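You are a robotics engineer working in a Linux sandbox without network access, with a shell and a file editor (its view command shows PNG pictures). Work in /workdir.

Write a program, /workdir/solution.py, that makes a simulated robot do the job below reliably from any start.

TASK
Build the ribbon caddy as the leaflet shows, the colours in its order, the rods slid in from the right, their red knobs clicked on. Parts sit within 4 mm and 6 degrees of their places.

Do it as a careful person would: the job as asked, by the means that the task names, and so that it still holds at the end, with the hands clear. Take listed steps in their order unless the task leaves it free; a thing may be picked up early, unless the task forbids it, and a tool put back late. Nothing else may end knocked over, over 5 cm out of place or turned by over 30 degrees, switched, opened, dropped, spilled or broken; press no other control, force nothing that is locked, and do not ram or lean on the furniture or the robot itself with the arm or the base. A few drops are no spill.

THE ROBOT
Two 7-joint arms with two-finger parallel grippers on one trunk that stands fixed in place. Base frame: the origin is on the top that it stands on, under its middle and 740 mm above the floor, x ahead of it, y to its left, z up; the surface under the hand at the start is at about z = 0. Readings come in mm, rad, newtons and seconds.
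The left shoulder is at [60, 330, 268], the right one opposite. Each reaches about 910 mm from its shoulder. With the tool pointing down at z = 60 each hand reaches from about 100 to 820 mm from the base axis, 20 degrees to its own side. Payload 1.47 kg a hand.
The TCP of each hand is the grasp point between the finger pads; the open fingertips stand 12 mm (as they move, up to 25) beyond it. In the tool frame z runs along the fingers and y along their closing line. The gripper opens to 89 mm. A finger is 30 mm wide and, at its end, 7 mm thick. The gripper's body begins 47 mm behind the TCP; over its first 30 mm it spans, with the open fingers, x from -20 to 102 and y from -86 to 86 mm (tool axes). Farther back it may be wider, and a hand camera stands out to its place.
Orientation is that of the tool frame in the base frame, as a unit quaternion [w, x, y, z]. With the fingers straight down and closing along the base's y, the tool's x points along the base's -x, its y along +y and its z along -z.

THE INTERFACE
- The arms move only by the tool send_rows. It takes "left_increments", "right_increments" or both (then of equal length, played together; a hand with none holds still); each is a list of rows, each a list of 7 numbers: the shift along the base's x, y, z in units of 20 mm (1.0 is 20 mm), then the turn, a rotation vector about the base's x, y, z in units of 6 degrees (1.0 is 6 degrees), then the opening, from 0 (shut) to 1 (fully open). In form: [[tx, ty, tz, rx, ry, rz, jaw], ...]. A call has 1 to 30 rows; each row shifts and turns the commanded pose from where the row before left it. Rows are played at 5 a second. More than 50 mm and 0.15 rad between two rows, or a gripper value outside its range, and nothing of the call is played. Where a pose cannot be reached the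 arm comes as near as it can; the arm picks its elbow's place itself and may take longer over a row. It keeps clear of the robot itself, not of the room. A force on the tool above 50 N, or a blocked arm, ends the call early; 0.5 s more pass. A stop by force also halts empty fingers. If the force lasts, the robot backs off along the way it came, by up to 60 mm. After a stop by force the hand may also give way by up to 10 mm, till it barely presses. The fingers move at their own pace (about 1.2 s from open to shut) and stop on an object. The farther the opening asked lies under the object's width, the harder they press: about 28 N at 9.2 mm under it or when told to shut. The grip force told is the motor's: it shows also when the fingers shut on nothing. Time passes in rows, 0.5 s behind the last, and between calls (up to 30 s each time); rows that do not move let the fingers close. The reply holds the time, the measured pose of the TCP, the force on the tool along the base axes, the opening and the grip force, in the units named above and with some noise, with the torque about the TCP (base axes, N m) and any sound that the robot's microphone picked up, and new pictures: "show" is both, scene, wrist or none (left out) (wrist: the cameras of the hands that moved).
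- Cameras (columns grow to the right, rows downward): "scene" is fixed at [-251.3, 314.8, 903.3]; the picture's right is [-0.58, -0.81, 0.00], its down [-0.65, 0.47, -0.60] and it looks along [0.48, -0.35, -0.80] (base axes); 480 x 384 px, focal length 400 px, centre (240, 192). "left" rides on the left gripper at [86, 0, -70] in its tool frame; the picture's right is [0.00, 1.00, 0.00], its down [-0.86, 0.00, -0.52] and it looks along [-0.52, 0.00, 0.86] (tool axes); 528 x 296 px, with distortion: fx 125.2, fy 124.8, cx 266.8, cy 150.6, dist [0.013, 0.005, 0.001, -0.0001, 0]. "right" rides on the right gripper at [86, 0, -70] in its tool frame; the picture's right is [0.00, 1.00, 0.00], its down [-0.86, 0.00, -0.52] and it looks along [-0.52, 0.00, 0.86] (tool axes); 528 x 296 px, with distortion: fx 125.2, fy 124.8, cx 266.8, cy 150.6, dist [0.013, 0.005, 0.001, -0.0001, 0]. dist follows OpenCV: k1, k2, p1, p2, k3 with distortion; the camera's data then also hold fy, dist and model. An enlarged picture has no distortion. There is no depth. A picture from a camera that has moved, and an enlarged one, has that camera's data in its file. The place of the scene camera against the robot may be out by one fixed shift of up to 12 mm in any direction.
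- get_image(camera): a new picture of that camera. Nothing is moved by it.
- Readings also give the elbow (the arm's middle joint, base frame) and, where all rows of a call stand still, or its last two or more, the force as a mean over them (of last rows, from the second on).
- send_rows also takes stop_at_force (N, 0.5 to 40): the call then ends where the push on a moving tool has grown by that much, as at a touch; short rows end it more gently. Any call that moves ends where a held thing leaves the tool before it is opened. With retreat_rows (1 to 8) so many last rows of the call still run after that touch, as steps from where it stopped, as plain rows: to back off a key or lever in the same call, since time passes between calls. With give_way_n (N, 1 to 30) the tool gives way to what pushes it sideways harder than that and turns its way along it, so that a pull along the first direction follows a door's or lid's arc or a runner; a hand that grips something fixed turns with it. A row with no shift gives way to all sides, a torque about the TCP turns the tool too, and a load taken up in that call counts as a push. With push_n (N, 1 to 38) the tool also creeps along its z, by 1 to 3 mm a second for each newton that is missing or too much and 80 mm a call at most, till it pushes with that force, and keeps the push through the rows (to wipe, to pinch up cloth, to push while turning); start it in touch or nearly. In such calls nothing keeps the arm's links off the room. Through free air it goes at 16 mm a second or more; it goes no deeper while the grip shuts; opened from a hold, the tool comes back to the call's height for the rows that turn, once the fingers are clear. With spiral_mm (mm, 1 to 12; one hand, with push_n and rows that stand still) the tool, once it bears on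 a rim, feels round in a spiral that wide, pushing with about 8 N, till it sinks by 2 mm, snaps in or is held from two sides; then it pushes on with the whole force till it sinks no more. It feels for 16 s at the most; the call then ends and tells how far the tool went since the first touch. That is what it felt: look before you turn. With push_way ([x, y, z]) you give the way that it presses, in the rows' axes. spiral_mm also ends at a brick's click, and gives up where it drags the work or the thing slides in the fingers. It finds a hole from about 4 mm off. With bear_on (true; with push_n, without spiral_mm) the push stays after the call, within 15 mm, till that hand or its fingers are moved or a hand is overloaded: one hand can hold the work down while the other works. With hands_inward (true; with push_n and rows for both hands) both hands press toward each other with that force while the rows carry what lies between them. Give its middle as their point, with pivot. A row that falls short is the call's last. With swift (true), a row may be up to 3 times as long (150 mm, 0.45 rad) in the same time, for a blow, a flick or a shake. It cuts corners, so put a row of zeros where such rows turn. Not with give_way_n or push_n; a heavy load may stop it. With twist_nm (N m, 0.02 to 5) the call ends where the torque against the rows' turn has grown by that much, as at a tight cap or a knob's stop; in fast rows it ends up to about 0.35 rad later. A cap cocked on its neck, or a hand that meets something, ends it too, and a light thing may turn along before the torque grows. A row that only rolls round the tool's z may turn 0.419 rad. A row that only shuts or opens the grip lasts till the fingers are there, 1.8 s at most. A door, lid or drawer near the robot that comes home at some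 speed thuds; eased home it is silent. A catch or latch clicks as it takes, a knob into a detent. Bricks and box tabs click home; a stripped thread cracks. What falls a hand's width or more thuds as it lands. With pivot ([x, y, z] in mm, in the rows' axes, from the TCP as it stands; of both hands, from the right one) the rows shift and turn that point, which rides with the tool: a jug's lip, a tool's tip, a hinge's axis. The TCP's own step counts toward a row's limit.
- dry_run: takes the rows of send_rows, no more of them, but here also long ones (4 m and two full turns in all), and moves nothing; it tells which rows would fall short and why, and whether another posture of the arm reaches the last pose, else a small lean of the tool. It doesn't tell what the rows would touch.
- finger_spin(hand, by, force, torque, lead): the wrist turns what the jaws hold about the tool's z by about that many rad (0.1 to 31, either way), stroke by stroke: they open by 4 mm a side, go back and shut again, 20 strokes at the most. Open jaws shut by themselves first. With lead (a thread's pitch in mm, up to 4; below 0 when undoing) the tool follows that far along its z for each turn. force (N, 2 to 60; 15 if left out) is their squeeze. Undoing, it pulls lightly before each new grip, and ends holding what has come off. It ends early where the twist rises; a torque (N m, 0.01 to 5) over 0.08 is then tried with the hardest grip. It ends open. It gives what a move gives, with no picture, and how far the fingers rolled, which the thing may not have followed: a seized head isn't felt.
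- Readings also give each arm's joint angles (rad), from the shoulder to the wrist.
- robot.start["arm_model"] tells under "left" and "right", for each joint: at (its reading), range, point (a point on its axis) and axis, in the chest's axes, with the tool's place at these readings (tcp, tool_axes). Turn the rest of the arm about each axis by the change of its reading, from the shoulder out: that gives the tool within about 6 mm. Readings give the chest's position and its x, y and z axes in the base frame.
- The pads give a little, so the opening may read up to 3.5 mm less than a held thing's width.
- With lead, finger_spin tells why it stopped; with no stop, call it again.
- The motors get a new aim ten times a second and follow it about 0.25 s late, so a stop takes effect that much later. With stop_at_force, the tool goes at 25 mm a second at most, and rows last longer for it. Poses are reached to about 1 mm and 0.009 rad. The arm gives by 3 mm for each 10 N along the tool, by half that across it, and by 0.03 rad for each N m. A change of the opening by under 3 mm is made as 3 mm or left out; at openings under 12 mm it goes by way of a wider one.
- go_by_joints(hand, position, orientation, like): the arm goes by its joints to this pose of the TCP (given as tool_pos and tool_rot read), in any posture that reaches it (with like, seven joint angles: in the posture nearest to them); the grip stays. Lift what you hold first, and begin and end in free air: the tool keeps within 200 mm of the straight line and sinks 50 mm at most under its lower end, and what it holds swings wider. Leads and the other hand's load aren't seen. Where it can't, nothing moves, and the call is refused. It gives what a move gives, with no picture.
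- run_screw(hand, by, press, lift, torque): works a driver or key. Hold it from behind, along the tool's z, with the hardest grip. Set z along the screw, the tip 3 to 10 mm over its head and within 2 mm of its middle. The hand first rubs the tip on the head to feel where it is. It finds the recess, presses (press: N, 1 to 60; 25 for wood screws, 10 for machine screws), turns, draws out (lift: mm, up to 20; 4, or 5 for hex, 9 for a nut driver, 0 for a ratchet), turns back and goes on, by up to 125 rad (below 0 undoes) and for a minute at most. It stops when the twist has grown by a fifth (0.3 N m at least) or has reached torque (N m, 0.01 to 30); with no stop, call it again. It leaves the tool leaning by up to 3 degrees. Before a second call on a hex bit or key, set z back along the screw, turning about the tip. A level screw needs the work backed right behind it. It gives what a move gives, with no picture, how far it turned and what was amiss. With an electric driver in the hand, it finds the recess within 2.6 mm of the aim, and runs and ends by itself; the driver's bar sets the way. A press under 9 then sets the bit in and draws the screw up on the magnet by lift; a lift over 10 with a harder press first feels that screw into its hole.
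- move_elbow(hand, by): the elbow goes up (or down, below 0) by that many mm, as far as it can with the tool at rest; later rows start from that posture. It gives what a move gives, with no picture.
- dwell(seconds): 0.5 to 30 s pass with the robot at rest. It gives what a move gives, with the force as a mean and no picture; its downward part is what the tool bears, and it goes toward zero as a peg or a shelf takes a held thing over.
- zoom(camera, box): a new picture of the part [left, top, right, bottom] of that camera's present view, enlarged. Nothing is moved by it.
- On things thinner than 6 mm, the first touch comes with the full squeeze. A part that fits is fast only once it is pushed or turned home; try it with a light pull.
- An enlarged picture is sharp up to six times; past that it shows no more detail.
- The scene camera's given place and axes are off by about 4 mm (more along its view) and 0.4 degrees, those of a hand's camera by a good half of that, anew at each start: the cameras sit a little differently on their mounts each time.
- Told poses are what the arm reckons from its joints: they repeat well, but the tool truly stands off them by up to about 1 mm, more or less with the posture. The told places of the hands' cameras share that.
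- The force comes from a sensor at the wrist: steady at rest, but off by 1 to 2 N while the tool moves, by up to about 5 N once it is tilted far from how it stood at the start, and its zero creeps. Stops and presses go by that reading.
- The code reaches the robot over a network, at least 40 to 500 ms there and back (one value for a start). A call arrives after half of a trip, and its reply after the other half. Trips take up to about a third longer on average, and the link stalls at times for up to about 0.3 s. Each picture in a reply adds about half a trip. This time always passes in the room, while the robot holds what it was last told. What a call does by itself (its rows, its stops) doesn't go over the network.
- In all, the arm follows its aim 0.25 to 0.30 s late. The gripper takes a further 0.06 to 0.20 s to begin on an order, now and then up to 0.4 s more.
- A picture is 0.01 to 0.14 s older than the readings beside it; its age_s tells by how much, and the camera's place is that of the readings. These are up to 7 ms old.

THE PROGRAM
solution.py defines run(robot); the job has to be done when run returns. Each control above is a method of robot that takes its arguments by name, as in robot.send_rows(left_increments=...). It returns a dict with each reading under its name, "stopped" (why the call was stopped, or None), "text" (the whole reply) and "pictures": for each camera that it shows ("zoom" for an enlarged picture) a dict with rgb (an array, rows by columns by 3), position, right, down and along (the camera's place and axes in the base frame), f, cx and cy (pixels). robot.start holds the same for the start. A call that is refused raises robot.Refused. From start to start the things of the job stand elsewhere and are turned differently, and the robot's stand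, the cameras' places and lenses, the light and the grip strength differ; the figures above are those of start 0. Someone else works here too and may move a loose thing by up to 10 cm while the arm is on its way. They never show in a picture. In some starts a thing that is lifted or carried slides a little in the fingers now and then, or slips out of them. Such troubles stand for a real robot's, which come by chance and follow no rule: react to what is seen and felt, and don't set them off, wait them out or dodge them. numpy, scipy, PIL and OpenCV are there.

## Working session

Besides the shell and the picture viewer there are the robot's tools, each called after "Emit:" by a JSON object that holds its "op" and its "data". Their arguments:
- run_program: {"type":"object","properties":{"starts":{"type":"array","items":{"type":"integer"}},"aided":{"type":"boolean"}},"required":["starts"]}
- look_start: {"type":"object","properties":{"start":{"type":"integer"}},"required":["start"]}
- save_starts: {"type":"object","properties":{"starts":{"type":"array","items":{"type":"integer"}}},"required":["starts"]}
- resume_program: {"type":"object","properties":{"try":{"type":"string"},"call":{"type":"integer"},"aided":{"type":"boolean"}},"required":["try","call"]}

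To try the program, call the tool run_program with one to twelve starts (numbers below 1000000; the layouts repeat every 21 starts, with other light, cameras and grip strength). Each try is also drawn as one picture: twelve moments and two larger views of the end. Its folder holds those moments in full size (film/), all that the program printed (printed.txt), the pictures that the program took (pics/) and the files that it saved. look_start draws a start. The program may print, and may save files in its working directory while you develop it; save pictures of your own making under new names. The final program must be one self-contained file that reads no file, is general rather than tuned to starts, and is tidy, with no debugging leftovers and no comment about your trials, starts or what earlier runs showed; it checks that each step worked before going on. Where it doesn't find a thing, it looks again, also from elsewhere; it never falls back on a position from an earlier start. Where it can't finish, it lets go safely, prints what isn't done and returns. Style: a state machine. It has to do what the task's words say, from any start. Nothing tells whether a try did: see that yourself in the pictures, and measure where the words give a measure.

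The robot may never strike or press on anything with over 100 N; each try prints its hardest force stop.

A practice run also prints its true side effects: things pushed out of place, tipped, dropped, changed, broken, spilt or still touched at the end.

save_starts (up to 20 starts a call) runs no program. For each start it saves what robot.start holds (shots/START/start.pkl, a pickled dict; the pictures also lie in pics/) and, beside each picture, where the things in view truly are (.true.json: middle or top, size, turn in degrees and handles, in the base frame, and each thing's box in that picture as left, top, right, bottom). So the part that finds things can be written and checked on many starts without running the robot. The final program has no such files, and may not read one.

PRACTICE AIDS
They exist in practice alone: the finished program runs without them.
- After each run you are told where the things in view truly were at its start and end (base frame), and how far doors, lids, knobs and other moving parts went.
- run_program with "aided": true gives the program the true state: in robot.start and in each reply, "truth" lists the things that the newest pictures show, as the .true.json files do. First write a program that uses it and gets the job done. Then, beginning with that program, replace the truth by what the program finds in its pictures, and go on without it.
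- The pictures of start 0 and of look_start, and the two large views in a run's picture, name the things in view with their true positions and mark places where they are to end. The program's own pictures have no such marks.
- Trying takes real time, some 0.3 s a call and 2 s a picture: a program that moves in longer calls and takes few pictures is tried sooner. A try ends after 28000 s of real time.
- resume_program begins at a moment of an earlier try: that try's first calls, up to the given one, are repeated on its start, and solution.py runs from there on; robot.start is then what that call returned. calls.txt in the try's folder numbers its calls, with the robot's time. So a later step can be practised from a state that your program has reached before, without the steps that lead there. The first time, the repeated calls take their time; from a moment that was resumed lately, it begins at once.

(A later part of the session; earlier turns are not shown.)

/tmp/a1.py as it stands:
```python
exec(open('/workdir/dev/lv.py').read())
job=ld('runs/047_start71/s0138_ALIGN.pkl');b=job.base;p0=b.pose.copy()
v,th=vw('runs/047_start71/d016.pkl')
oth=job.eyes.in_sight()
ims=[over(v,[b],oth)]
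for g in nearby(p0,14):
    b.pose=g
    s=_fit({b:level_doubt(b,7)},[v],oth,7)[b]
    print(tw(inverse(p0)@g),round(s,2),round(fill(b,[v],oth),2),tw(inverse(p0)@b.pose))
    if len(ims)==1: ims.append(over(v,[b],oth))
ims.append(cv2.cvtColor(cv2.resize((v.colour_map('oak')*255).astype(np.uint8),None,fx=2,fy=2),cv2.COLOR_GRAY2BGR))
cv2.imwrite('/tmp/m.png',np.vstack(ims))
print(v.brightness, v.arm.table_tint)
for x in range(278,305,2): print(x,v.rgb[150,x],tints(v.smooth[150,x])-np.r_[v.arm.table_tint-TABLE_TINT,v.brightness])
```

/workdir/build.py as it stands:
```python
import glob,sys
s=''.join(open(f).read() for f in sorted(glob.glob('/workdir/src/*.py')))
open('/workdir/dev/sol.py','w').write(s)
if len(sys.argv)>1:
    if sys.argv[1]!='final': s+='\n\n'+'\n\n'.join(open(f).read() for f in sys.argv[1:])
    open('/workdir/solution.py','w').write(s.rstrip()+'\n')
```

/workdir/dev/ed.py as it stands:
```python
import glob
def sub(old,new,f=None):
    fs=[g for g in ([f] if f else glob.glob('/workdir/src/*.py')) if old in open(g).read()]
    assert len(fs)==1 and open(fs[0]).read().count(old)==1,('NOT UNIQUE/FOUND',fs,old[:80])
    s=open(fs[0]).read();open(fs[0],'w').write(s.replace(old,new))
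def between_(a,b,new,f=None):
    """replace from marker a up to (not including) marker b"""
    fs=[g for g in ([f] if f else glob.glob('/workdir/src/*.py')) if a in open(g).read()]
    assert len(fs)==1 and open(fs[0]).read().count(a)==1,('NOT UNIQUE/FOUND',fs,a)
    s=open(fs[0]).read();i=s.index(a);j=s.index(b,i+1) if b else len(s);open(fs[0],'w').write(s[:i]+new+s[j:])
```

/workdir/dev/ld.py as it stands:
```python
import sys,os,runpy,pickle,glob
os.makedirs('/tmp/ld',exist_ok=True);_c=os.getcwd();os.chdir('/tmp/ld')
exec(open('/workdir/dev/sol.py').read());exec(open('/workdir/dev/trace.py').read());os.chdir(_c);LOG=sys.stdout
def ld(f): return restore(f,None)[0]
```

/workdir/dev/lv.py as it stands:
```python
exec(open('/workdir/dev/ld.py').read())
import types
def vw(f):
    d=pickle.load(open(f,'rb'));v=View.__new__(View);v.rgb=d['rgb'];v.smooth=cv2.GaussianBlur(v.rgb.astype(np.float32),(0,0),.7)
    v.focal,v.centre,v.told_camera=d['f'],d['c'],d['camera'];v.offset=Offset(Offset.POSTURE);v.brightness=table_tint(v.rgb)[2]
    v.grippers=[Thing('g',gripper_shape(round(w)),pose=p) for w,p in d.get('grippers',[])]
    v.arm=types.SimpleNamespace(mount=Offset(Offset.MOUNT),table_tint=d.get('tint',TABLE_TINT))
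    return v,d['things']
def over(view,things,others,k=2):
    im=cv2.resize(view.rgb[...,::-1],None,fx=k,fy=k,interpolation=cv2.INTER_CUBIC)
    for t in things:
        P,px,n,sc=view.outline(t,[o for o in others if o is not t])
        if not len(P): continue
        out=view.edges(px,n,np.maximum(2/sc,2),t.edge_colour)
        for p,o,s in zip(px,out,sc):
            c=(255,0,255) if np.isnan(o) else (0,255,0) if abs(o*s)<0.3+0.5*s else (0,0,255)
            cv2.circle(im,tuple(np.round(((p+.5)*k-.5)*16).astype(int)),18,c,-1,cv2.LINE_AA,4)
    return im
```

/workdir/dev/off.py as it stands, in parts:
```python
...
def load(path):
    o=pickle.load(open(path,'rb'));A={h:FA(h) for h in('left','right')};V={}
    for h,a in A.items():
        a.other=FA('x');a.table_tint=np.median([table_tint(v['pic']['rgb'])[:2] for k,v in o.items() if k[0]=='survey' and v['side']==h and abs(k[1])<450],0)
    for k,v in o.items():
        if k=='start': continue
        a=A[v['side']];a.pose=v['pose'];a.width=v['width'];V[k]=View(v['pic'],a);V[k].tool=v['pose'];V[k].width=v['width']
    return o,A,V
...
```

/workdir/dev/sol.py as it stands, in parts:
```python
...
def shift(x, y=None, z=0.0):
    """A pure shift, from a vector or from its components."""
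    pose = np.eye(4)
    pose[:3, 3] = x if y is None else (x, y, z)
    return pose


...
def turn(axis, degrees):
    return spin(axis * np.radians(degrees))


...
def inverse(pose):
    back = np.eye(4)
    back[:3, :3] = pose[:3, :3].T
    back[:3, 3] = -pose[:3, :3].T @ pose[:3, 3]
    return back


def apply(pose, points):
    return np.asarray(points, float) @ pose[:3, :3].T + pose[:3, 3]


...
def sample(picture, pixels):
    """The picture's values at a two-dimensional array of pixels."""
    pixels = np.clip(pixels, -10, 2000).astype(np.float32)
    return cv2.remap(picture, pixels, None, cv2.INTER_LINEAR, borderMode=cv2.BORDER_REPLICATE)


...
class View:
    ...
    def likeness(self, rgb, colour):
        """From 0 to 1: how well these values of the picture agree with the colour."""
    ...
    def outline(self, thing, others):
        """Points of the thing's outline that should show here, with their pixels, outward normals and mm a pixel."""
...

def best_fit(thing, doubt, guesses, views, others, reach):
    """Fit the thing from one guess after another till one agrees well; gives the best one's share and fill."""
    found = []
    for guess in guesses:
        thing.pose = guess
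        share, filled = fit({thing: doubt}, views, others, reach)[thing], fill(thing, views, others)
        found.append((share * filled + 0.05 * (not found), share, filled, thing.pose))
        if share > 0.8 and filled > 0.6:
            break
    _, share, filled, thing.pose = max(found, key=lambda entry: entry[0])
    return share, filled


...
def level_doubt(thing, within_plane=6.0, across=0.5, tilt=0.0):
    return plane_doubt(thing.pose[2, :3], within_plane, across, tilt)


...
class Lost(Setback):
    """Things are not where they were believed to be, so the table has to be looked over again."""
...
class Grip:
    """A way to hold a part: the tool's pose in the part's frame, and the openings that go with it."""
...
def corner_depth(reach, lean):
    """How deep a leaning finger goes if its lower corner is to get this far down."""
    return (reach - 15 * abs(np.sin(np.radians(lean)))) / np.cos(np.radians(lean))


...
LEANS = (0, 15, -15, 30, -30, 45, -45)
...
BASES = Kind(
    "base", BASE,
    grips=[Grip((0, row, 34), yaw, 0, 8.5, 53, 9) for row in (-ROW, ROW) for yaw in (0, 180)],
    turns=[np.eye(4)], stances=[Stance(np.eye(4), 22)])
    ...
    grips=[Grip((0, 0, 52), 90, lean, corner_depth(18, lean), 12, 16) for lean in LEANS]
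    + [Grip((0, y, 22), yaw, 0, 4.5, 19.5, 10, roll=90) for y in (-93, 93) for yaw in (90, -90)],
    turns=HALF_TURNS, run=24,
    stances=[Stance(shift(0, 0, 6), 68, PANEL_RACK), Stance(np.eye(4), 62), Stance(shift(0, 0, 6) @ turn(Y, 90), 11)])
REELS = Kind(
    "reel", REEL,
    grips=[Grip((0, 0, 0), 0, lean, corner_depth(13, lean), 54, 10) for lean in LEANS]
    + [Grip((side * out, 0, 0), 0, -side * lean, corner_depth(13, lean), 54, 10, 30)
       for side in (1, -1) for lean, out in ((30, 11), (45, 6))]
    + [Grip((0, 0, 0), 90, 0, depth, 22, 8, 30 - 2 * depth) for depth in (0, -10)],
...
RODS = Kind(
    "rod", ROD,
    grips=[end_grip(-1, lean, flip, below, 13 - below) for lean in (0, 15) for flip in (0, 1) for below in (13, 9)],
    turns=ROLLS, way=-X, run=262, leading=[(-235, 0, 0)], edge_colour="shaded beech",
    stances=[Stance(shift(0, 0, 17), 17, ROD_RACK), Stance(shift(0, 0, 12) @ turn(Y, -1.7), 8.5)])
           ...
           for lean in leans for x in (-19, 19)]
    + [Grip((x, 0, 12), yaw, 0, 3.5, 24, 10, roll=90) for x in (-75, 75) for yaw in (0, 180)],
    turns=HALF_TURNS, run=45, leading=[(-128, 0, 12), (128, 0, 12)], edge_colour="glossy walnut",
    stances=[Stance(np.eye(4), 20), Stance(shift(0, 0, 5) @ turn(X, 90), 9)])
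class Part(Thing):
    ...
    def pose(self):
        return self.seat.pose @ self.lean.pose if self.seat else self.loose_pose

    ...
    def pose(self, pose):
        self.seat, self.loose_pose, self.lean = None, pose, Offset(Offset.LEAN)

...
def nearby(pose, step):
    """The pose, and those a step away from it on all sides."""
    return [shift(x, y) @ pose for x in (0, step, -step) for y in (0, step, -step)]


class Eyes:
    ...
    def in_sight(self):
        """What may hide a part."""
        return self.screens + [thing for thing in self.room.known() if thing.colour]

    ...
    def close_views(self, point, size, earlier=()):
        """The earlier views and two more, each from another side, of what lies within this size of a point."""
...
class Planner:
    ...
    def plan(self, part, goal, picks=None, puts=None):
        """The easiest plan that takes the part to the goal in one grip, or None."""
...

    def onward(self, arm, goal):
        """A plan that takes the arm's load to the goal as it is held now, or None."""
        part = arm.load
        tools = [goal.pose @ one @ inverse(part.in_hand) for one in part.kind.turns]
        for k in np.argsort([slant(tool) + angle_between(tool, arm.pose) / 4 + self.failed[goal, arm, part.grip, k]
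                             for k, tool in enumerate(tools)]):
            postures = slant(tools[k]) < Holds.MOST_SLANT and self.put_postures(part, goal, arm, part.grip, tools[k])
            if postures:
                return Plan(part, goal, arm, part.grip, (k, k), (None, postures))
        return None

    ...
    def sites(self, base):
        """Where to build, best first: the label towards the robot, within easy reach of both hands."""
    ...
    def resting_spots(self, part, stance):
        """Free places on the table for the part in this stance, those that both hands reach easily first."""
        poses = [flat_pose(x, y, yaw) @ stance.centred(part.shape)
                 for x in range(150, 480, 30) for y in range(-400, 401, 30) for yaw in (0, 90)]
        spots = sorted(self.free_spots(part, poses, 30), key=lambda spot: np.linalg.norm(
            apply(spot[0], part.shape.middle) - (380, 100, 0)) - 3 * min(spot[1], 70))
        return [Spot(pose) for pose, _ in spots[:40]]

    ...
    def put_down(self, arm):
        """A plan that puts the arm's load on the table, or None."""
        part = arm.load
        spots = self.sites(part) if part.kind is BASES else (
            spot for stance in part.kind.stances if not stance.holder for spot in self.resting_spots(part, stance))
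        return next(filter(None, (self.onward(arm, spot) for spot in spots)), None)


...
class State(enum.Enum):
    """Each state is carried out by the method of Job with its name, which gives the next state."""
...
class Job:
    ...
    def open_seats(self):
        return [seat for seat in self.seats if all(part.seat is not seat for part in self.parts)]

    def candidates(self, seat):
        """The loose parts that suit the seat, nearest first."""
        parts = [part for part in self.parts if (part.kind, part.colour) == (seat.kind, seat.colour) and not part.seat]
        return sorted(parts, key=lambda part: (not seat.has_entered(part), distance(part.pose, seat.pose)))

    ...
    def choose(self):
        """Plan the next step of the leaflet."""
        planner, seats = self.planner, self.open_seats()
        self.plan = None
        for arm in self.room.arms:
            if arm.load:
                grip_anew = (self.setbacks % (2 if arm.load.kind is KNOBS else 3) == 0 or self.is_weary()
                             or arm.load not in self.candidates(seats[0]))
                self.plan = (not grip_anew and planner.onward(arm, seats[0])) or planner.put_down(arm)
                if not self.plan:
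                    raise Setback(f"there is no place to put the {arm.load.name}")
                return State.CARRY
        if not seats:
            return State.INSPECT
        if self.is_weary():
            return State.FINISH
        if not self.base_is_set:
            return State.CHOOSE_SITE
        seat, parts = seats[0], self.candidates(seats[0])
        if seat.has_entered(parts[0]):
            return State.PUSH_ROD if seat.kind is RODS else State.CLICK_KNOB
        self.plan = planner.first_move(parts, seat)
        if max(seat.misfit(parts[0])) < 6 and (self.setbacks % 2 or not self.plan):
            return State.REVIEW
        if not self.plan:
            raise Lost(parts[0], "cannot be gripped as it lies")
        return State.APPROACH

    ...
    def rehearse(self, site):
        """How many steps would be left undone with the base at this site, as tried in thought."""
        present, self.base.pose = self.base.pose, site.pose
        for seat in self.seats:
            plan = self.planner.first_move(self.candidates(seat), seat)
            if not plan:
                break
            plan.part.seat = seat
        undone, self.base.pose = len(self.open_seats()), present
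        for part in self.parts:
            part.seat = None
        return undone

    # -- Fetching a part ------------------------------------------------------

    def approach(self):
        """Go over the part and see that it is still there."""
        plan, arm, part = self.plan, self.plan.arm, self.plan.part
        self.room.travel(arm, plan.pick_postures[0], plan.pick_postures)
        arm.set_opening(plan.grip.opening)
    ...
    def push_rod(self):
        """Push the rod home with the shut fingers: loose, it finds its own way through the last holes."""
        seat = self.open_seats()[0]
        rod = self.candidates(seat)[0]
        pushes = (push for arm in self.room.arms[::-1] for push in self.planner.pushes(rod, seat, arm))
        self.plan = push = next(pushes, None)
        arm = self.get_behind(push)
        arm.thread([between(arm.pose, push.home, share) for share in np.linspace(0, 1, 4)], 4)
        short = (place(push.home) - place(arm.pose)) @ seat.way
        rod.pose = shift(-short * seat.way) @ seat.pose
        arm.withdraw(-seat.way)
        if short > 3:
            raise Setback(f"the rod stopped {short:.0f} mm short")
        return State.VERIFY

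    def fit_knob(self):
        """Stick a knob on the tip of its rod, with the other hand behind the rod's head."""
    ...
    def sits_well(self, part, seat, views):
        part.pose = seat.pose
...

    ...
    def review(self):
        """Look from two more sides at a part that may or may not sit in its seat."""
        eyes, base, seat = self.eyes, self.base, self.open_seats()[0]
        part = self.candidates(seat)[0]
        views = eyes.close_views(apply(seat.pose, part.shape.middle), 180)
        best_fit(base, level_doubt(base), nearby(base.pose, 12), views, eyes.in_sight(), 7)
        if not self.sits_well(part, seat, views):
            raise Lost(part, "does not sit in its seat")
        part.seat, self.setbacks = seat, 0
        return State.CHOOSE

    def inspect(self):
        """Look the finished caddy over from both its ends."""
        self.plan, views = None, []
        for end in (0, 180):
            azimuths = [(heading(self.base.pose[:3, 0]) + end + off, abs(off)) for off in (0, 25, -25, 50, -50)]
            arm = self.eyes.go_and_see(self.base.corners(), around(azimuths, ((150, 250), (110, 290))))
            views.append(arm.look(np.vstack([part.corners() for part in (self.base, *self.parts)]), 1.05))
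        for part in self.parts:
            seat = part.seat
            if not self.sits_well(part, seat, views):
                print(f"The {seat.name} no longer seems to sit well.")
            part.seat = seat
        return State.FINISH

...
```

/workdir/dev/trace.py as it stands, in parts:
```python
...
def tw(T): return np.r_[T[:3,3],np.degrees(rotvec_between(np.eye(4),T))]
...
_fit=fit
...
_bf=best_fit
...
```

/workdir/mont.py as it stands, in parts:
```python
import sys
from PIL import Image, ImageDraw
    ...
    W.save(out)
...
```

```bash
cd /workdir && cat > /tmp/e.py <<'E'
exec(open('/workdir/dev/ed.py').read())
sub('''    def onward(self, arm, goal):
        """A plan that takes the arm's load to the goal as it is held now, or None."""
        part = arm.load
        tools = [goal.pose @ one @ inverse(part.in_hand) for one in part.kind.turns]
''','''    def onward(self, arm, goal, short):
        """A plan that takes the arm's load, as it is held now, to at most this far short of the goal; or None."""
        part = arm.load
        tools = [shift(-short * goal.way) @ goal.pose @ one @ inverse(part.in_hand) for one in part.kind.turns]
''')
sub('''        """A plan that puts the arm's load on the table, or None."""
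        part = arm.load
        spots = self.sites(part) if part.kind is BASES else (
            spot for stance in part.kind.stances if not stance.holder for spot in self.resting_spots(part, stance))
        return next(filter(None, (self.onward(arm, spot) for spot in spots)), None)
''','''        """A plan that puts the arm's load on the table, or as near to it as the fingertips allow; or None."""
        part = arm.load
        spots = self.sites(part) if part.kind is BASES else [
            spot for stance in part.kind.stances if not stance.holder for spot in self.resting_spots(part, stance)]
        return next(filter(None, (self.onward(arm, spot, short) for short in (0, 5, 12) for spot in spots)), None)
''')
sub('''                self.plan = (not grip_anew and planner.onward(arm, seats[0])) or planner.put_down(arm)
''','''                short = 15 * (arm.load.kind is RODS)  # a rod is let go before it is home
                self.plan = (not grip_anew and planner.onward(arm, seats[0], short)) or planner.put_down(arm)
''')
sub('''def best_fit(''','''def spill(thing, view, others):
    """The share of the thing's outline beyond which its colour goes on, as it does at a false fit to an inner edge."""
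    _, pixels, normals, scale = view.outline(thing, others)
    beyond = pixels + normals * (3 + 2 / scale[:, None])
    return float(view.likeness(sample(view.smooth, beyond[None]), thing.colour).mean()) if len(pixels) else 0.0


def best_fit(''')
sub('''        found.append((share * filled + 0.05 * (not found), share, filled, thing.pose))
        if share > 0.8 and filled > 0.6:
''','''        spilt = np.mean([spill(thing, view, others) for view in views])
        found.append((share * filled * (1 - 0.6 * spilt) + 0.05 * (not found), share, filled, thing.pose))
        if share > 0.8 and filled > 0.6 and (spilt < 0.25 or len(found) == 1):
''')
E
python3 /tmp/e.py; python3 build.py; cat >> /tmp/a1.py <<'E'
b.pose=p0;print(_bf(b,level_doubt(b,7),nearby(p0,14),[v],oth,7),tw(inverse(p0)@b.pose))
for g in nearby(p0,14)[:2]:
    b.pose=g;_fit({b:level_doubt(b,7)},[v],oth,7);print(spill(b,v,oth))
E
python3 /tmp/a1.py | tail -3
cat > dev/slidemc.py <<'E'
exec(open('/workdir/dev/ld.py').read())
rng=np.random.default_rng(1)
for f in sorted(glob.glob('/workdir/runs/%s/s*_ALIGN.pkl'%sys.argv[1])):
    job=ld(f);a=job.plan.arm;p=a.load
    if p.kind is REELS and rng.random()<0.75: continue
    h=p.in_hand;res=[]
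    for d in ((8,0,0),(-8,0,0),(0,0,8),(0,0,-8)):
        p.in_hand=shift(d)@turn(Y,rng.uniform(-6,6))@h;p.pose=a.pose@p.in_hand
        t0=time.process_time()
        o=job.planner.onward(a,job.plan.goal,15*(p.kind is RODS));q=job.planner.put_down(a)
        res.append('%s%s %.0fs'%('O' if o else '-','P' if q else '!',time.process_time()-t0))
    print(f[-27:],p.name,p.kind.grips.index(p.grip),res,flush=True)
E
(python3 dev/slidemc.py '047_start6*' > /tmp/o1.txt &  python3 dev/slidemc.py '047_start8*' > /tmp/o2.txt; wait); cat /tmp/o1.txt /tmp/o2.txt
```

```text
(np.float64(0.7456667315592087), 0.9677941066467661) [-0.23 -0.57  0.01  0.   -0.   -0.14]
0.0
0.5535714285714286
047_start66/s0109_ALIGN.pkl end panel 1 ['OP 1s', 'OP 1s', 'OP 1s', 'OP 1s']
047_start66/s0141_ALIGN.pkl end panel 0 ['OP 1s', 'OP 1s', 'OP 1s', 'OP 1s']
047_start66/s0228_ALIGN.pkl pink reel 1 ['OP 1s', 'OP 1s', 'OP 1s', 'OP 1s']
047_start66/s0461_ALIGN.pkl green reel 0 ['OP 1s', 'OP 2s', 'OP 2s', 'OP 2s']
047_start66/s0514_ALIGN.pkl rod 2 ['OP 2s', 'OP 2s', 'OP 1s', 'OP 2s']
047_start66/s0567_ALIGN.pkl rod 0 ['OP 1s', 'OP 1s', 'OP 1s', 'OP 2s']
047_start67/s0107_ALIGN.pkl end panel 2 ['OP 1s', 'OP 1s', 'OP 1s', 'OP 1s']
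047_start67/s0134_ALIGN.pkl end panel 2 ['OP 1s', 'OP 1s', 'OP 1s', 'OP 1s']
047_start67/s0215_ALIGN.pkl pink reel 0 ['OP 2s', 'OP 2s', 'OP 2s', 'OP 2s']
047_start67/s0239_ALIGN.pkl white reel 0 ['OP 2s', 'OP 2s', 'OP 3s', 'OP 2s']
047_start67/s0320_ALIGN.pkl orange reel 0 ['OP 3s', 'OP 2s', 'OP 3s', 'OP 2s']
047_start67/s0433_ALIGN.pkl rod 2 ['OP 2s', 'OP 2s', 'OP 2s', 'OP 2s']
047_start67/s0481_ALIGN.pkl rod 2 ['OP 2s', 'OP 2s', 'OP 2s', 'OP 2s']
047_start67/s0553_ALIGN.pkl knob 7 ['-P 7s', 'OP 3s', 'OP 4s', '-P 7s']
047_start67/s0632_ALIGN.pkl knob 7 ['-P 7s', '-P 3s', 'OP 4s', '-P 6s']
047_start67/s0692_ALIGN.pkl slotted bar 1 ['-P 2s', '-P 2s', 'OP 2s', '-P 2s']
047_start67/s0727_ALIGN.pkl slotted bar 1 ['-P 2s', '-P 2s', 'OP 2s', '-P 2s']
047_start81/s0102_ALIGN.pkl end panel 0 ['OP 1s', 'OP 1s', 'OP 1s', 'OP 1s']
047_start81/s0133_ALIGN.pkl end panel 0 ['OP 1s', 'OP 1s', 'OP 1s', 'OP 1s']
047_start81/s0219_ALIGN.pkl pink reel 0 ['OP 2s', 'OP 2s', 'OP 2s', 'OP 2s']
047_start81/s0375_ALIGN.pkl green reel 0 ['OP 2s', 'OP 2s', 'OP 1s', 'OP 1s']
047_start81/s0427_ALIGN.pkl rod 2 ['OP 1s', 'OP 1s', 'OP 1s', 'OP 2s']
047_start81/s0475_ALIGN.pkl rod 2 ['OP 2s', 'OP 2s', 'OP 1s', 'OP 2s']
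047_start81/s0528_ALIGN.pkl knob 7 ['-P 3s', '-P 2s', 'OP 2s', '-P 3s']
047_start81/s0591_ALIGN.pkl knob 7 ['-P 5s', 'OP 3s', 'OP 3s', '-P 6s']
047_start81/s0654_ALIGN.pkl slotted bar 1 ['-P 2s', '-P 2s', 'OP 2s', '-P 1s']
047_start81/s0690_ALIGN.pkl slotted bar 1 ['-P 2s', '-P 2s', 'OP 2s', '-P 2s']
047_start82/s0244_ALIGN.pkl end panel 0 ['OP 1s', 'OP 1s', 'OP 1s', 'OP 1s']
047_start82/s0277_ALIGN.pkl end panel 2 ['OP 2s', 'OP 2s', 'OP 2s', 'OP 2s']
047_start82/s0319_ALIGN.pkl blue reel 0 ['OP 1s', 'OP 2s', 'OP 2s', 'OP 2s']
047_start82/s0378_ALIGN.pkl pink reel 2 ['OP 2s', 'OP 2s', 'OP 2s', 'OP 2s']
047_start82/s0402_ALIGN.pkl white reel 0 ['OP 2s', 'OP 2s', 'OP 2s', 'OP 2s']
047_start82/s0516_ALIGN.pkl yellow reel 0 ['OP 2s', 'OP 2s', 'OP 2s', 'OP 2s']
047_start82/s0541_ALIGN.pkl green reel 7 ['OP 2s', 'OP 2s', 'OP 2s', 'OP 2s']
047_start82/s0593_ALIGN.pkl rod 0 ['OP 1s', 'OP 2s', 'OP 1s', 'OP 2s']
047_start82/s0641_ALIGN.pkl rod 0 ['OP 1s', 'OP 2s', 'OP 1s', 'OP 2s']
047_start82/s0717_ALIGN.pkl knob 7 ['-P 7s', '-P 3s', 'OP 2s', '-P 5s']
047_start82/s0810_ALIGN.pkl knob 7 ['-P 5s', 'OP 2s', 'OP 2s', '-P 5s']
047_start82/s0875_ALIGN.pkl slotted bar 1 ['-P 1s', '-P 1s', 'OP 1s', '-P 1s']
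047_start82/s0912_ALIGN.pkl slotted bar 1 ['OP 1s', 'OP 1s', 'OP 1s', '-P 1s']
```

```bash
cd /workdir && grep -n -B6 -A12 '!!' runs/047_start82/log.txt | cut -c1-200; grep -A22 'INSPECT' runs/047_start72/log.txt | cut -c1-220 | tail -8; grep -A22 'INSPECT' runs/044_start69/log.txt | cut -c1-220 | tail -5; grep -A22 'INSPECT' runs/044_start74/log.txt | cut -c1-220 | tail -5
```

```text
31-[78 170s] GRASP
32-   feel right 8 N short 0.6 off [ 0.48  0.71 -0.64 -0.18 -0.27 -0.03] F [ 0.1 -0.1 -0.3] M [0.01 0.02 0.01] w 62.1
33-   confirm base 1.00 fill 0.92 [-0.01 -0.04 -0.05 -0.   -0.    0.02] d 3
34-[84 181s] CARRY
35-[88 190s] SET_DOWN
36-   TEXT 89 send_rows stopped in row 4 (right hand): the held thing left the tool; the commanded pose is now the measured one []
37:  !! SET_DOWN the base slipped out of the fingers
38-[89 192s] RECOVER
39-[91 195s] SURVEY
40-   find base 14 0.99 [ 338. -118.   22.] s0
41-   find base 2 0.97 [ 338. -119.   22.] s0
42-   cpu 8
43-[142 265s] FIND_PARTS
44-[142 265s] CHOOSE
45-[142 265s] CHOOSE_SITE
46-   cpu 94
47-[148 276s] CHOOSE
48-  PLAN end panel [ 234. -361.   41.] -> left panel [339. -10.  12.] right grip 2 slant 15/15 [-0.09 -0.55  0.    3.02 -0.09  0.93 -0.21] [0.77 0.23 0.   2.21 0.23 0.9  0.61]
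49-[148 276s] APPROACH
50-   confirm end panel 1.00 fill 1.00 [-0.11  0.39  0.03 -0.    0.   -0.02] d 4
51-   confirm end panel 1.00 fill 1.00 [-0.16  0.08  0.04  0.    0.   -0.05] d 5
52-[153 315s] GRASP
53-   feel right 8 N short 0.2 off [ 0.68  0.22 -0.35  0.01 -0.35  0.15] F [ 0.7  0.5 -0.2] M [-0.09  0.12  0.02] w 28.1
54-   confirm end panel 0.99 fill 1.00 [ 0.41 -0.    0.14 -0.    0.    0.21] d 6
55-   TEXT 158 send_rows stopped in row 6 (right hand): the held thing left the tool; the commanded pose is now the measured one []
56:  !! GRASP the end panel slipped out of the fingers
57-[158 324s] RECOVER
58-[158 324s] SURVEY
59-[202 380s] FIND_PARTS
60-   find end panel 14 0.45 [ 242. -384.   34.] s1 | 0.43 [ 240. -366.   41.] s0
61-   find end panel 2 0.40 [ 227. -370.   40.] s0
62-   find end panel 4 0.36 [ 240. -392.   40.] s0
63-   cpu 29
64-[214 423s] CHOOSE
65-   cpu 32
66-  PLAN end panel [ 243. -380.   40.] -> spot [360.   0. 163.] left grip 7 slant 46/45 [ 0.99  0.97  0.    1.34 -1.83 -0.29 -0.02] [ 0.42 -0.28  0.    2.61 -2.   -0.08  0.35]
67-[214 423s] APPROACH
68-   confirm end panel 1.00 fill 1.00 [ 0.3  -0.23 -0.87 -0.09 -0.   -0.09] d 7
   measure base 0.85 [-0.01  0.01 -0.05 -0.    0.01  0.  ] part 0.72 fill 0.70 [ 0.48 -0.6   3.72 -0.01 -1.62 -0.36] rel [115.49  38.38  56.29] lean [-0.2 -0.4] d [195, 196]
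   measure base 0.85 [ 0.02  0.02  0.05  0.   -0.   -0.  ] part 0.96 fill 0.85 [-0.75  0.04 -0.01 -0.07 -0.3  -0.28] rel [-115.76  -38.98   52.45] lean [-0.2 -0.4] d [197, 198]
   measure base 0.85 [ 0.   -0.    0.02  0.   -0.   -0.  ] part 0.94 fill 0.90 [-0.89 -0.19 -0.06  0.02 -0.13 -0.46] rel [-115.89   38.81   52.42] lean [-0.2 -0.4] d [199, 200]
   measure base 0.86 [ 0.06  0.07  0.09 -0.   -0.   -0.01] part 0.75 fill 0.86 [-2.39  0.97 -0.45 -0.2  -1.39 -0.21] rel [-2.47 80.9  27.47] lean [-0.3 -0.3] d [201, 202]
   measure base 0.85 [-0.06 -0.08 -0.08  0.   -0.    0.01] part 0.89 fill 0.65 [-0.4  -0.07  0.11  0.01  0.04 -0.2 ] rel [ -0.36 -79.98  28.18] lean [-0.2 -0.3] d [203, 204]
   cpu 10
[867 1692s] FINISH
END 870 1707.2 missing []
   measure base 0.93 [ 0.05  0.02  0.03  0.    0.01 -0.  ] part 0.81 fill 0.82 [-1.76  0.33  0.07 -0.06 -1.23 -0.53] rel [-1.81 80.31 28.03] lean [ 0.2 -0.4] d [210, 211]
   measure base 0.91 [-0.02 -0.13  0.02 -0.   -0.02 -0.  ] part 0.92 fill 0.70 [ 0.59 -0.2   0.25  0.03 -0.04 -0.16] rel [  0.61 -80.07  28.22] lean [ 0.3 -0.4] d [212, 213]
   cpu 6
[889 1728s] FINISH
END 892 1740.7 missing []
   measure base 0.91 [-0.04 -0.02 -0.05  0.    0.   -0.01] part 0.92 fill 0.67 [ 0.35  0.19 -0.18 -0.06 -0.27  0.02] rel [  0.42 -79.79  27.87] lean [0.1 0.3] d [209, 210]
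   cpu 10
[813 1560s] FINISH
   cpu 6
END 819 1589.4 missing []
```

```bash
cd /workdir && sed -n 66,96p runs/047_start82/log.txt | cut -c1-220; python3 mont.py /tmp/m.png 2 0.7 runs/047_start82/d007.jpg runs/047_start82/d009.jpg runs/047_start82/d010.jpg runs/047_start82/d012.jpg runs/047_start72/d201.jpg runs/047_start72/d202.jpg
```

```text
  PLAN end panel [ 243. -380.   40.] -> spot [360.   0. 163.] left grip 7 slant 46/45 [ 0.99  0.97  0.    1.34 -1.83 -0.29 -0.02] [ 0.42 -0.28  0.    2.61 -2.   -0.08  0.35]
[214 423s] APPROACH
   confirm end panel 1.00 fill 1.00 [ 0.3  -0.23 -0.87 -0.09 -0.   -0.09] d 7
   confirm end panel 1.00 fill 0.99 [-0.16  0.28 -0.19  0.01  0.    0.01] d 8
[223 470s] GRASP
   feel left 8 N short 0.3 off [-0.43 -0.53 -0.34  0.   -0.05 -0.24] F [-0.4  0.1  0.1] M [-0.01 -0.03  0.04] w 29.9
   confirm end panel 0.98 fill 1.00 [-0.5   0.22 -0.13  0.05  0.    0.06] d 9
[228 481s] CARRY
[229 483s] HAND_OVER
[234 490s] GRASP
   feel right 8 N short -0.2 off [ 0.14  0.11  0.24 -0.26  0.16  0.21] F [ 0.9  0.5 -0.4] M [-0.04  0.14  0.08] w 28.1
   confirm end panel 0.98 fill 1.00 [ 0.26  0.04  0.18  0.26 -0.01  0.26] d 10
[241 505s] CHOOSE
[241 505s] CARRY
[244 514s] ALIGN
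   confirm base 0.97 fill 0.95 [-0.39  0.22  0.01  0.   -0.   -0.18] d 11
   feel right 6 N short -0.2 off [-0.06  0.1   0.17 -0.    0.12 -0.05] F [ 0.   0.3 -1.6] M [-0.06  0.02 -0.01] w 11.9
   measure base 1.00 [ 0.41 -0.33  0.3  -0.02 -0.12  0.16] part 1.00 fill 1.00 [-0.12  0.13  0.11  0.11  0.06 -0.07] rel [-108.96   -0.41   42.44] lean [] d [12, 13]
[250 523s] LOWER
   feel right 5 N short 4.8 off [-0.11  0.14 -4.84 -0.   -0.11 -0.  ] F [-0.4  0.2 -0.6] M [-0.03 -0.06 -0.01] w 11.9
[257 536s] VERIFY
   measure base 0.99 [-0.13 -0.2   0.13 -0.03  0.    0.01] part 1.00 fill 1.00 [-0.42  0.35  0.46  0.14  0.03 -0.01] rel [-109.3     0.55   12.31] lean [] d [14, 15]
   truth end panel [ 1.14  0.36 -0.42] 0.0 0
[259 536s] CHOOSE
  PLAN end panel [ 242. -408.   41.] -> right panel [ 338. -227.   13.] right grip 2 slant 15/15 [-0.91 -0.27  0.    2.89 -2.6  -0.47 -1.61] [ 0.3  -0.1   0.    2.62  0.1   0.88  0.24]
[259 536s] APPROACH
   confirm end panel 1.00 fill 1.00 [-1.36 -0.99  0.03 -0.   -0.   -2.66] d 16
   confirm end panel 1.00 fill 1.00 [ 0.33  0.58 -0.    0.    0.    0.07] d 17
[266 547s] GRASP
   feel right 8 N short 0.9 off [-0.74  0.92 -0.82  0.02  0.01 -0.01] F [-0.6 -0.3 -1.2] M [ 0.04 -0.12  0.  ] w 28.1
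   confirm end panel 0.99 fill 1.00 [-0.16  0.3   0.06 -0.   -0.   -0.14] d 18
```

View /tmp/m.png

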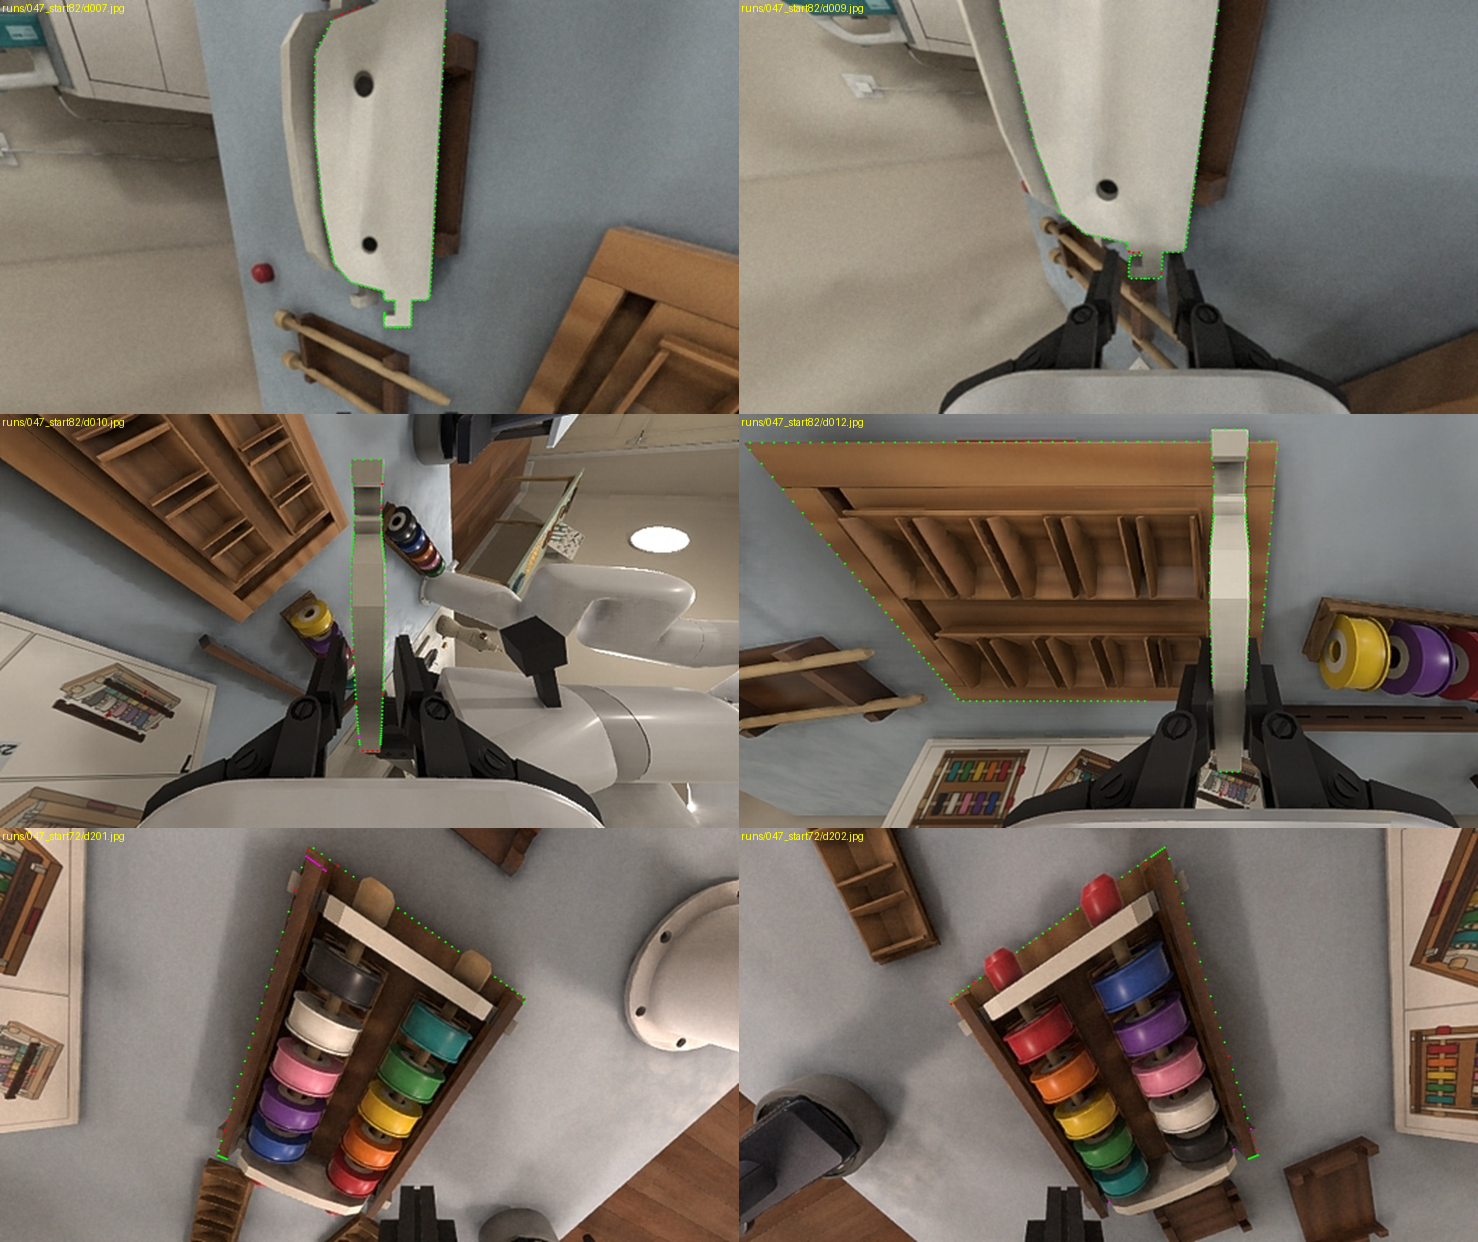

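```bash
cd /workdir && cat /tmp/t4.py; cat > /tmp/e.py <<'E'
exec(open('/workdir/dev/ed.py').read())
sub('''        """Look the finished caddy over from both its ends."""
        self.plan, views = None, []
''','''        """Look the finished caddy over from both its ends, and more closely where that leaves a doubt."""
        self.plan, views = None, []
''')
sub('''        for part in self.parts:
            seat = part.seat
            if not self.sits_well(part, seat, views):
                print(f"The {seat.name} no longer seems to sit well.")
            part.seat = seat
        return State.FINISH
''','''        for part in self.parts:
            if not (self.still_sits(part, views) or self.still_sits(part, self.review_views(part.seat))):
                print(f"The {part.seat.name} no longer seems to sit well.")
        return State.FINISH

    def still_sits(self, part, views):
        seat = part.seat
        sits, part.seat = self.sits_well(part, seat, views), seat
        return sits
''')
sub('''        eyes, base, seat = self.eyes, self.base, self.open_seats()[0]
        part = self.candidates(seat)[0]
        views = eyes.close_views(apply(seat.pose, part.shape.middle), 180)
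        best_fit(base, level_doubt(base), nearby(base.pose, 12), views, eyes.in_sight(), 7)
        if not self.sits_well(part, seat, views):
            raise Lost(part, "does not sit in its seat")
        part.seat, self.setbacks = seat, 0
        return State.CHOOSE
''','''        seat = self.open_seats()[0]
        part = self.candidates(seat)[0]
        if not self.sits_well(part, seat, self.review_views(seat)):
            raise Lost(part, "does not sit in its seat")
        part.seat, self.setbacks = seat, 0
        return State.CHOOSE

    def review_views(self, seat):
        """Two new views of the seat, with the base fitted to them."""
        eyes, base = self.eyes, self.base
        views = eyes.close_views(apply(seat.pose, seat.kind.shape.middle), 180)
        best_fit(base, level_doubt(base), nearby(base.pose, 12), views, eyes.in_sight(), 7)
        return views
''')
sub('''    + [Grip((0, y, 22), yaw, 0, 4.5, 19.5, 10, roll=90) for y in (-93, 93) for yaw in (90, -90)],
''','''    + [Grip((0, y, 22), yaw, lean, corner_depth(4.5, lean), 19.5, 10, 2 * abs(lean), roll=90)
       for lean in LEANS[:3] for y in (-93, 93) for yaw in (90, -90)],
''')
sub('''    + [Grip((x, 0, 12), yaw, 0, 3.5, 24, 10, roll=90) for x in (-75, 75) for yaw in (0, 180)],
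''','''    + [Grip((x, 0, 12), yaw, lean, corner_depth(3.5, lean), 24, 10, 2 * abs(lean), roll=90)
       for lean in LEANS[:5] for x in (-75, 75) for yaw in (0, 180)],
''')
E
python3 /tmp/e.py; python3 build.py; time python3 /tmp/t4.py
```

```text
exec(open('/workdir/dev/ld.py').read())
import time
for f in ('044_start63','044_start75'):
  fs=sorted(glob.glob('/workdir/runs/'+f+'/s*_CHOOSE.pkl'))
  job=ld(fs[1]);P=job.planner
  print([a.width for a in job.room.arms])
  for i in (0,16):
    part=job.parts[i];old=part.pose
    sp=P.resting_spots(part,part.kind.stances[-1])
    for s in sp[::8]:
        part.pose=s.pose;t0=time.process_time()
        p=P.first_move([part],job.seats[i]);t=p and p.goal.taking
        print(part.name,part.middle().round(),'%.0fs'%(time.process_time()-t0),p and (p.arm.side,part.kind.grips.index(p.grip),round(heading(p.goal.pose[:3,0])),p.put_postures[-1],t.pick_postures[-1],round(job.room.mutual_slack(t.arm,t.pick_postures[-1],p.put_postures[-1]))))
    part.pose=old
Still running in the background as job /tmp/bash_jobs.1000/d1e06a7ab13b (pid 11369).
```

```bash
cd /workdir; J=/tmp/bash_jobs.1000/d1e06a7ab13b; cat $J/rc 2>/dev/null; tail -n +16 $J/stdout | cut -c1-200; cat $J/stderr; grep -n "still_sits\|review_views\|LEANS\[:" src/*.py
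```

```text
0
end panel [240. 320.   6.] 34s ('left', 12, -90, array([ 0.41,  0.17,  0.  ,  2.31, -2.07, -0.98, -0.48]), array([ 0.52, -0.34,  0.  ,  2.62,  1.11,  0.75, -0.3 ]), 13)
end panel [270. 350.   6.] 29s ('left', 8, 180, array([0.46, 0.31, 0.  , 1.81, 0.32, 1.74, 1.96]), array([ 1.19, -0.28,  0.  ,  2.57, -1.07,  0.85, -2.78]), 25)
end panel [240. 350.   6.] 32s ('left', 12, -90, array([ 0.41,  0.17,  0.  ,  2.31, -2.07, -0.98, -0.48]), array([ 0.52, -0.34,  0.  ,  2.62,  1.11,  0.75, -0.3 ]), 13)
end panel [420. 380.   6.] 33s ('left', 8, 180, array([0.46, 0.31, 0.  , 1.81, 0.32, 1.74, 1.96]), array([ 1.19, -0.28,  0.  ,  2.57, -1.07,  0.85, -2.78]), 25)
end panel [210. 290.   6.] 31s ('right', 8, 30, array([ 0.97, -0.25,  0.  ,  2.76,  1.27, -0.32,  0.64]), array([0.43, 0.3 , 0.  , 1.82, 0.61, 1.55, 2.34]), 25)
slotted bar [390. 350.   5.] 69s ('left', 30, 0, array([ 0.51, -0.02,  0.  ,  2.36,  1.16,  0.74,  2.77]), array([ 0.62, -0.32,  0.  ,  2.66,  1.21,  0.66,  2.81]), 4)
slotted bar [360. 320.   5.] 69s ('left', 30, 0, array([ 0.51, -0.02,  0.  ,  2.36,  1.16,  0.74,  2.77]), array([ 0.62, -0.32,  0.  ,  2.66,  1.21,  0.66,  2.81]), 4)
slotted bar [240. 350.   5.] 69s ('left', 30, 0, array([ 0.51, -0.02,  0.  ,  2.36,  1.16,  0.74,  2.77]), array([ 0.62, -0.32,  0.  ,  2.66,  1.21,  0.66,  2.81]), 4)
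slotted bar [210. 350.   5.] 75s ('left', 42, 0, array([0.33, 0.37, 0.  , 1.84, 0.85, 1.42, 2.9 ]), array([ 0.55, -0.2 ,  0.  ,  2.55,  1.19,  0.71,  2.77]), 11)
slotted bar [180. 320.   5.] 70s ('left', 37, 0, array([0.39, 0.15, 0.  , 2.13, 0.97, 1.09, 2.85]), array([ 0.55, -0.2 ,  0.  ,  2.55,  1.19,  0.71,  2.77]), 2)
[88.9, 57.6]
end panel [ 150. -400.    6.] 22s ('right', 17, 30, array([ 0.71, -0.36,  0.  ,  2.71,  1.69,  0.13,  0.02]), array([ 0.43,  0.3 ,  0.  ,  1.82,  0.61,  1.55, -0.8 ]), 19)
slotted bar [ 210. -370.    5.] 38s ('right', 34, 120, array([ 1.49,  0.32,  0.  ,  2.1 ,  2.  , -0.89,  0.34]), array([0.48, 0.34, 0.  , 1.82, 0.64, 1.49, 2.35]), 5)

real	9m40.584s
user	9m36.926s
sys	0m0.198s
src/60_parts.py:60:       for lean in LEANS[:3] for y in (-93, 93) for yaw in (90, -90)],
src/60_parts.py:89:       for lean in LEANS[:5] for x in (-75, 75) for yaw in (0, 180)],
src/80_job.py:380:        if not self.sits_well(part, seat, self.review_views(seat)):
src/80_job.py:385:    def review_views(self, seat):
src/80_job.py:400:            if not (self.still_sits(part, views) or self.still_sits(part, self.review_views(part.seat))):
src/80_job.py:404:    def still_sits(self, part, views):
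```

```bash
cd /workdir && awk 'length>120' src/*.py; python3 build.py final && head -40 solution.py && python3 -m pyflakes solution.py 2>&1 | head; wc solution.py
```

```text
import collections
import enum
import functools
import itertools
import re

import cv2
import numpy as np
from scipy import ndimage
from scipy.linalg import block_diag
from scipy.spatial import ConvexHull
from scipy.spatial.distance import cdist
from scipy.spatial.transform import Rotation

# ---------------------------------------------------------------------------
# Poses: 4 x 4 matrices, in mm; angles in degrees unless they are joint angles
# ---------------------------------------------------------------------------

X, Y, Z = np.eye(3)


def shift(x, y=None, z=0.0):
    """A pure shift, from a vector or from its components."""
    pose = np.eye(4)
    pose[:3, 3] = x if y is None else (x, y, z)
    return pose


def spin(rotvec):
    """A pure turn, from a rotation vector in rad."""
    pose = np.eye(4)
    pose[:3, :3] = cv2.Rodrigues(np.asarray(rotvec, float))[0]
    return pose


def turn(axis, degrees):
    return spin(axis * np.radians(degrees))


def flat_pose(x, y, yaw, z=0.0):
python3.13: No module named pyflakes
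  2396  14125 119921 solution.py
```

Emit:
{"op": "run_program", "data": {"starts": [87,92]}}

```text
start 87: the program ran to its end; ended at 1593 s after 846 calls; force stops 0; side effects: none; picture: runs/048_start87/film.png
truly, at the start (base frame, mm): caddy base middle [192.0, 129.0, 20.0], turned -179.0 degrees; end panel middle [150.0, -57.0, 40.0], turned 17.0 degrees; slotted bar middle [403.0, 300.0, 12.0], turned -86.0 degrees; end panel middle [164.0, -103.0, 40.0], turned 17.0 degrees; slotted bar middle [453.0, 369.0, 12.0], turned -84.0 degrees; satin ribbon reel middle [330.0, 384.0, 31.0], turned 173.0 degrees; satin ribbon reel middle [241.0, 400.0, 31.0], turned 177.0 degrees; satin ribbon reel middle [320.0, 297.0, 31.0], turned 173.0 degrees; satin ribbon reel middle [245.0, 488.0, 31.0], turned 177.0 degrees; satin ribbon reel middle [341.0, 472.0, 31.0], turned 173.0 degrees; satin ribbon reel middle [239.0, 356.0, 31.0], turned 177.0 degrees; satin ribbon reel middle [325.0, 341.0, 31.0], turned 173.0 degrees; satin ribbon reel middle [243.0, 444.0, 31.0], turned 177.0 degrees; satin ribbon reel middle [335.0, 428.0, 31.0], turned 173.0 degrees; satin ribbon reel middle [237.0, 312.0, 31.0], turned 177.0 degrees; reel rod middle [394.0, -121.0, 17.0], turned -167.0 degrees
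truly, at the end (base frame, mm): caddy base middle [254.0, 132.0, 20.0], turned -89.0 degrees; end panel middle [252.0, 241.0, 46.0], turned -179.0 degrees; slotted bar middle [334.0, 132.0, 40.0], turned -89.0 degrees; end panel middle [255.0, 23.0, 46.0], turned -179.0 degrees; slotted bar middle [174.0, 130.0, 40.0], turned -89.0 degrees; satin ribbon reel middle [214.0, 208.0, 51.0], turned -179.0 degrees; satin ribbon reel middle [214.0, 171.0, 51.0], turned 1.0 degrees; satin ribbon reel middle [214.0, 132.0, 51.0], turned 1.0 degrees; satin ribbon reel middle [215.0, 93.0, 51.0], turned 28.0 degrees; satin ribbon reel middle [215.0, 55.0, 51.0], turned -179.0 degrees; satin ribbon reel middle [292.0, 208.0, 51.0], turned 1.0 degrees; satin ribbon reel middle [292.0, 171.0, 51.0], turned 1.0 degrees; satin ribbon reel middle [293.0, 133.0, 51.0], turned 1.0 degrees; satin ribbon reel middle [293.0, 94.0, 51.0], turned -179.0 degrees; satin ribbon reel middle [293.0, 57.0, 51.0], turned 1.0 degrees; reel rod middle [293.0, 128.0, 52.0], turned 1.0 degrees
GRASP: the end panel slipped out of the fingers
The ribbon caddy is built.

start 92: the program ran to its end; ended at 1242 s after 726 calls; force stops 0; side effects: none; picture: runs/048_start92/film.png
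truly, at the start (base frame, mm): caddy base middle [228.0, 85.0, 20.0], turned -98.0 degrees; end panel middle [221.0, -108.0, 40.0], turned 3.0 degrees; slotted bar middle [406.0, 186.0, 12.0], turned -95.0 degrees; end panel middle [223.0, -156.0, 40.0], turned 3.0 degrees; slotted bar middle [506.0, 484.0, 12.0], turned 156.0 degrees; satin ribbon reel middle [320.0, 370.0, 31.0], turned -180.0 degrees; satin ribbon reel middle [201.0, 371.0, 31.0], turned -157.0 degrees; satin ribbon reel middle [320.0, 282.0, 31.0], turned -180.0 degrees; satin ribbon reel middle [167.0, 452.0, 31.0], turned -157.0 degrees; satin ribbon reel middle [320.0, 458.0, 31.0], turned -180.0 degrees; satin ribbon reel middle [219.0, 331.0, 31.0], turned -157.0 degrees; satin ribbon reel middle [320.0, 326.0, 31.0], turned -180.0 degrees; satin ribbon reel middle [184.0, 412.0, 31.0], turned -157.0 degrees; satin ribbon reel middle [320.0, 414.0, 31.0], turned -180.0 degrees; satin ribbon reel middle [236.0, 290.0, 31.0], turned -157.0 degrees; reel rod middle [405.0, -198.0, 17.0], turned 173.0 degrees
truly, at the end (base frame, mm): caddy base middle [265.0, 91.0, 20.0], turned -90.0 degrees; end panel middle [265.0, 199.0, 46.0], turned 0.0 degrees; slotted bar middle [345.0, 91.0, 40.0], turned -90.0 degrees; end panel middle [266.0, -19.0, 46.0], turned 1.0 degrees; slotted bar middle [185.0, 90.0, 40.0], turned 90.0 degrees; satin ribbon reel middle [225.0, 165.0, 51.0], turned 0.0 degrees; satin ribbon reel middle [226.0, 129.0, 51.0], turned 0.0 degrees; satin ribbon reel middle [226.0, 91.0, 51.0], turned -166.0 degrees; satin ribbon reel middle [226.0, 51.0, 51.0], turned 0.0 degrees; satin ribbon reel middle [227.0, 13.0, 51.0], turned 0.0 degrees; satin ribbon reel middle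 [304.0, 166.0, 51.0], turned -180.0 degrees; satin ribbon reel middle [304.0, 130.0, 51.0], turned 0.0 degrees; satin ribbon reel middle [304.0, 92.0, 51.0], turned -180.0 degrees; satin ribbon reel middle [304.0, 52.0, 51.0], turned 0.0 degrees; satin ribbon reel middle [304.0, 14.0, 51.0], turned 0.0 degrees; reel rod middle [304.0, 88.0, 52.0], turned -180.0 degrees
The ribbon caddy is built.
```

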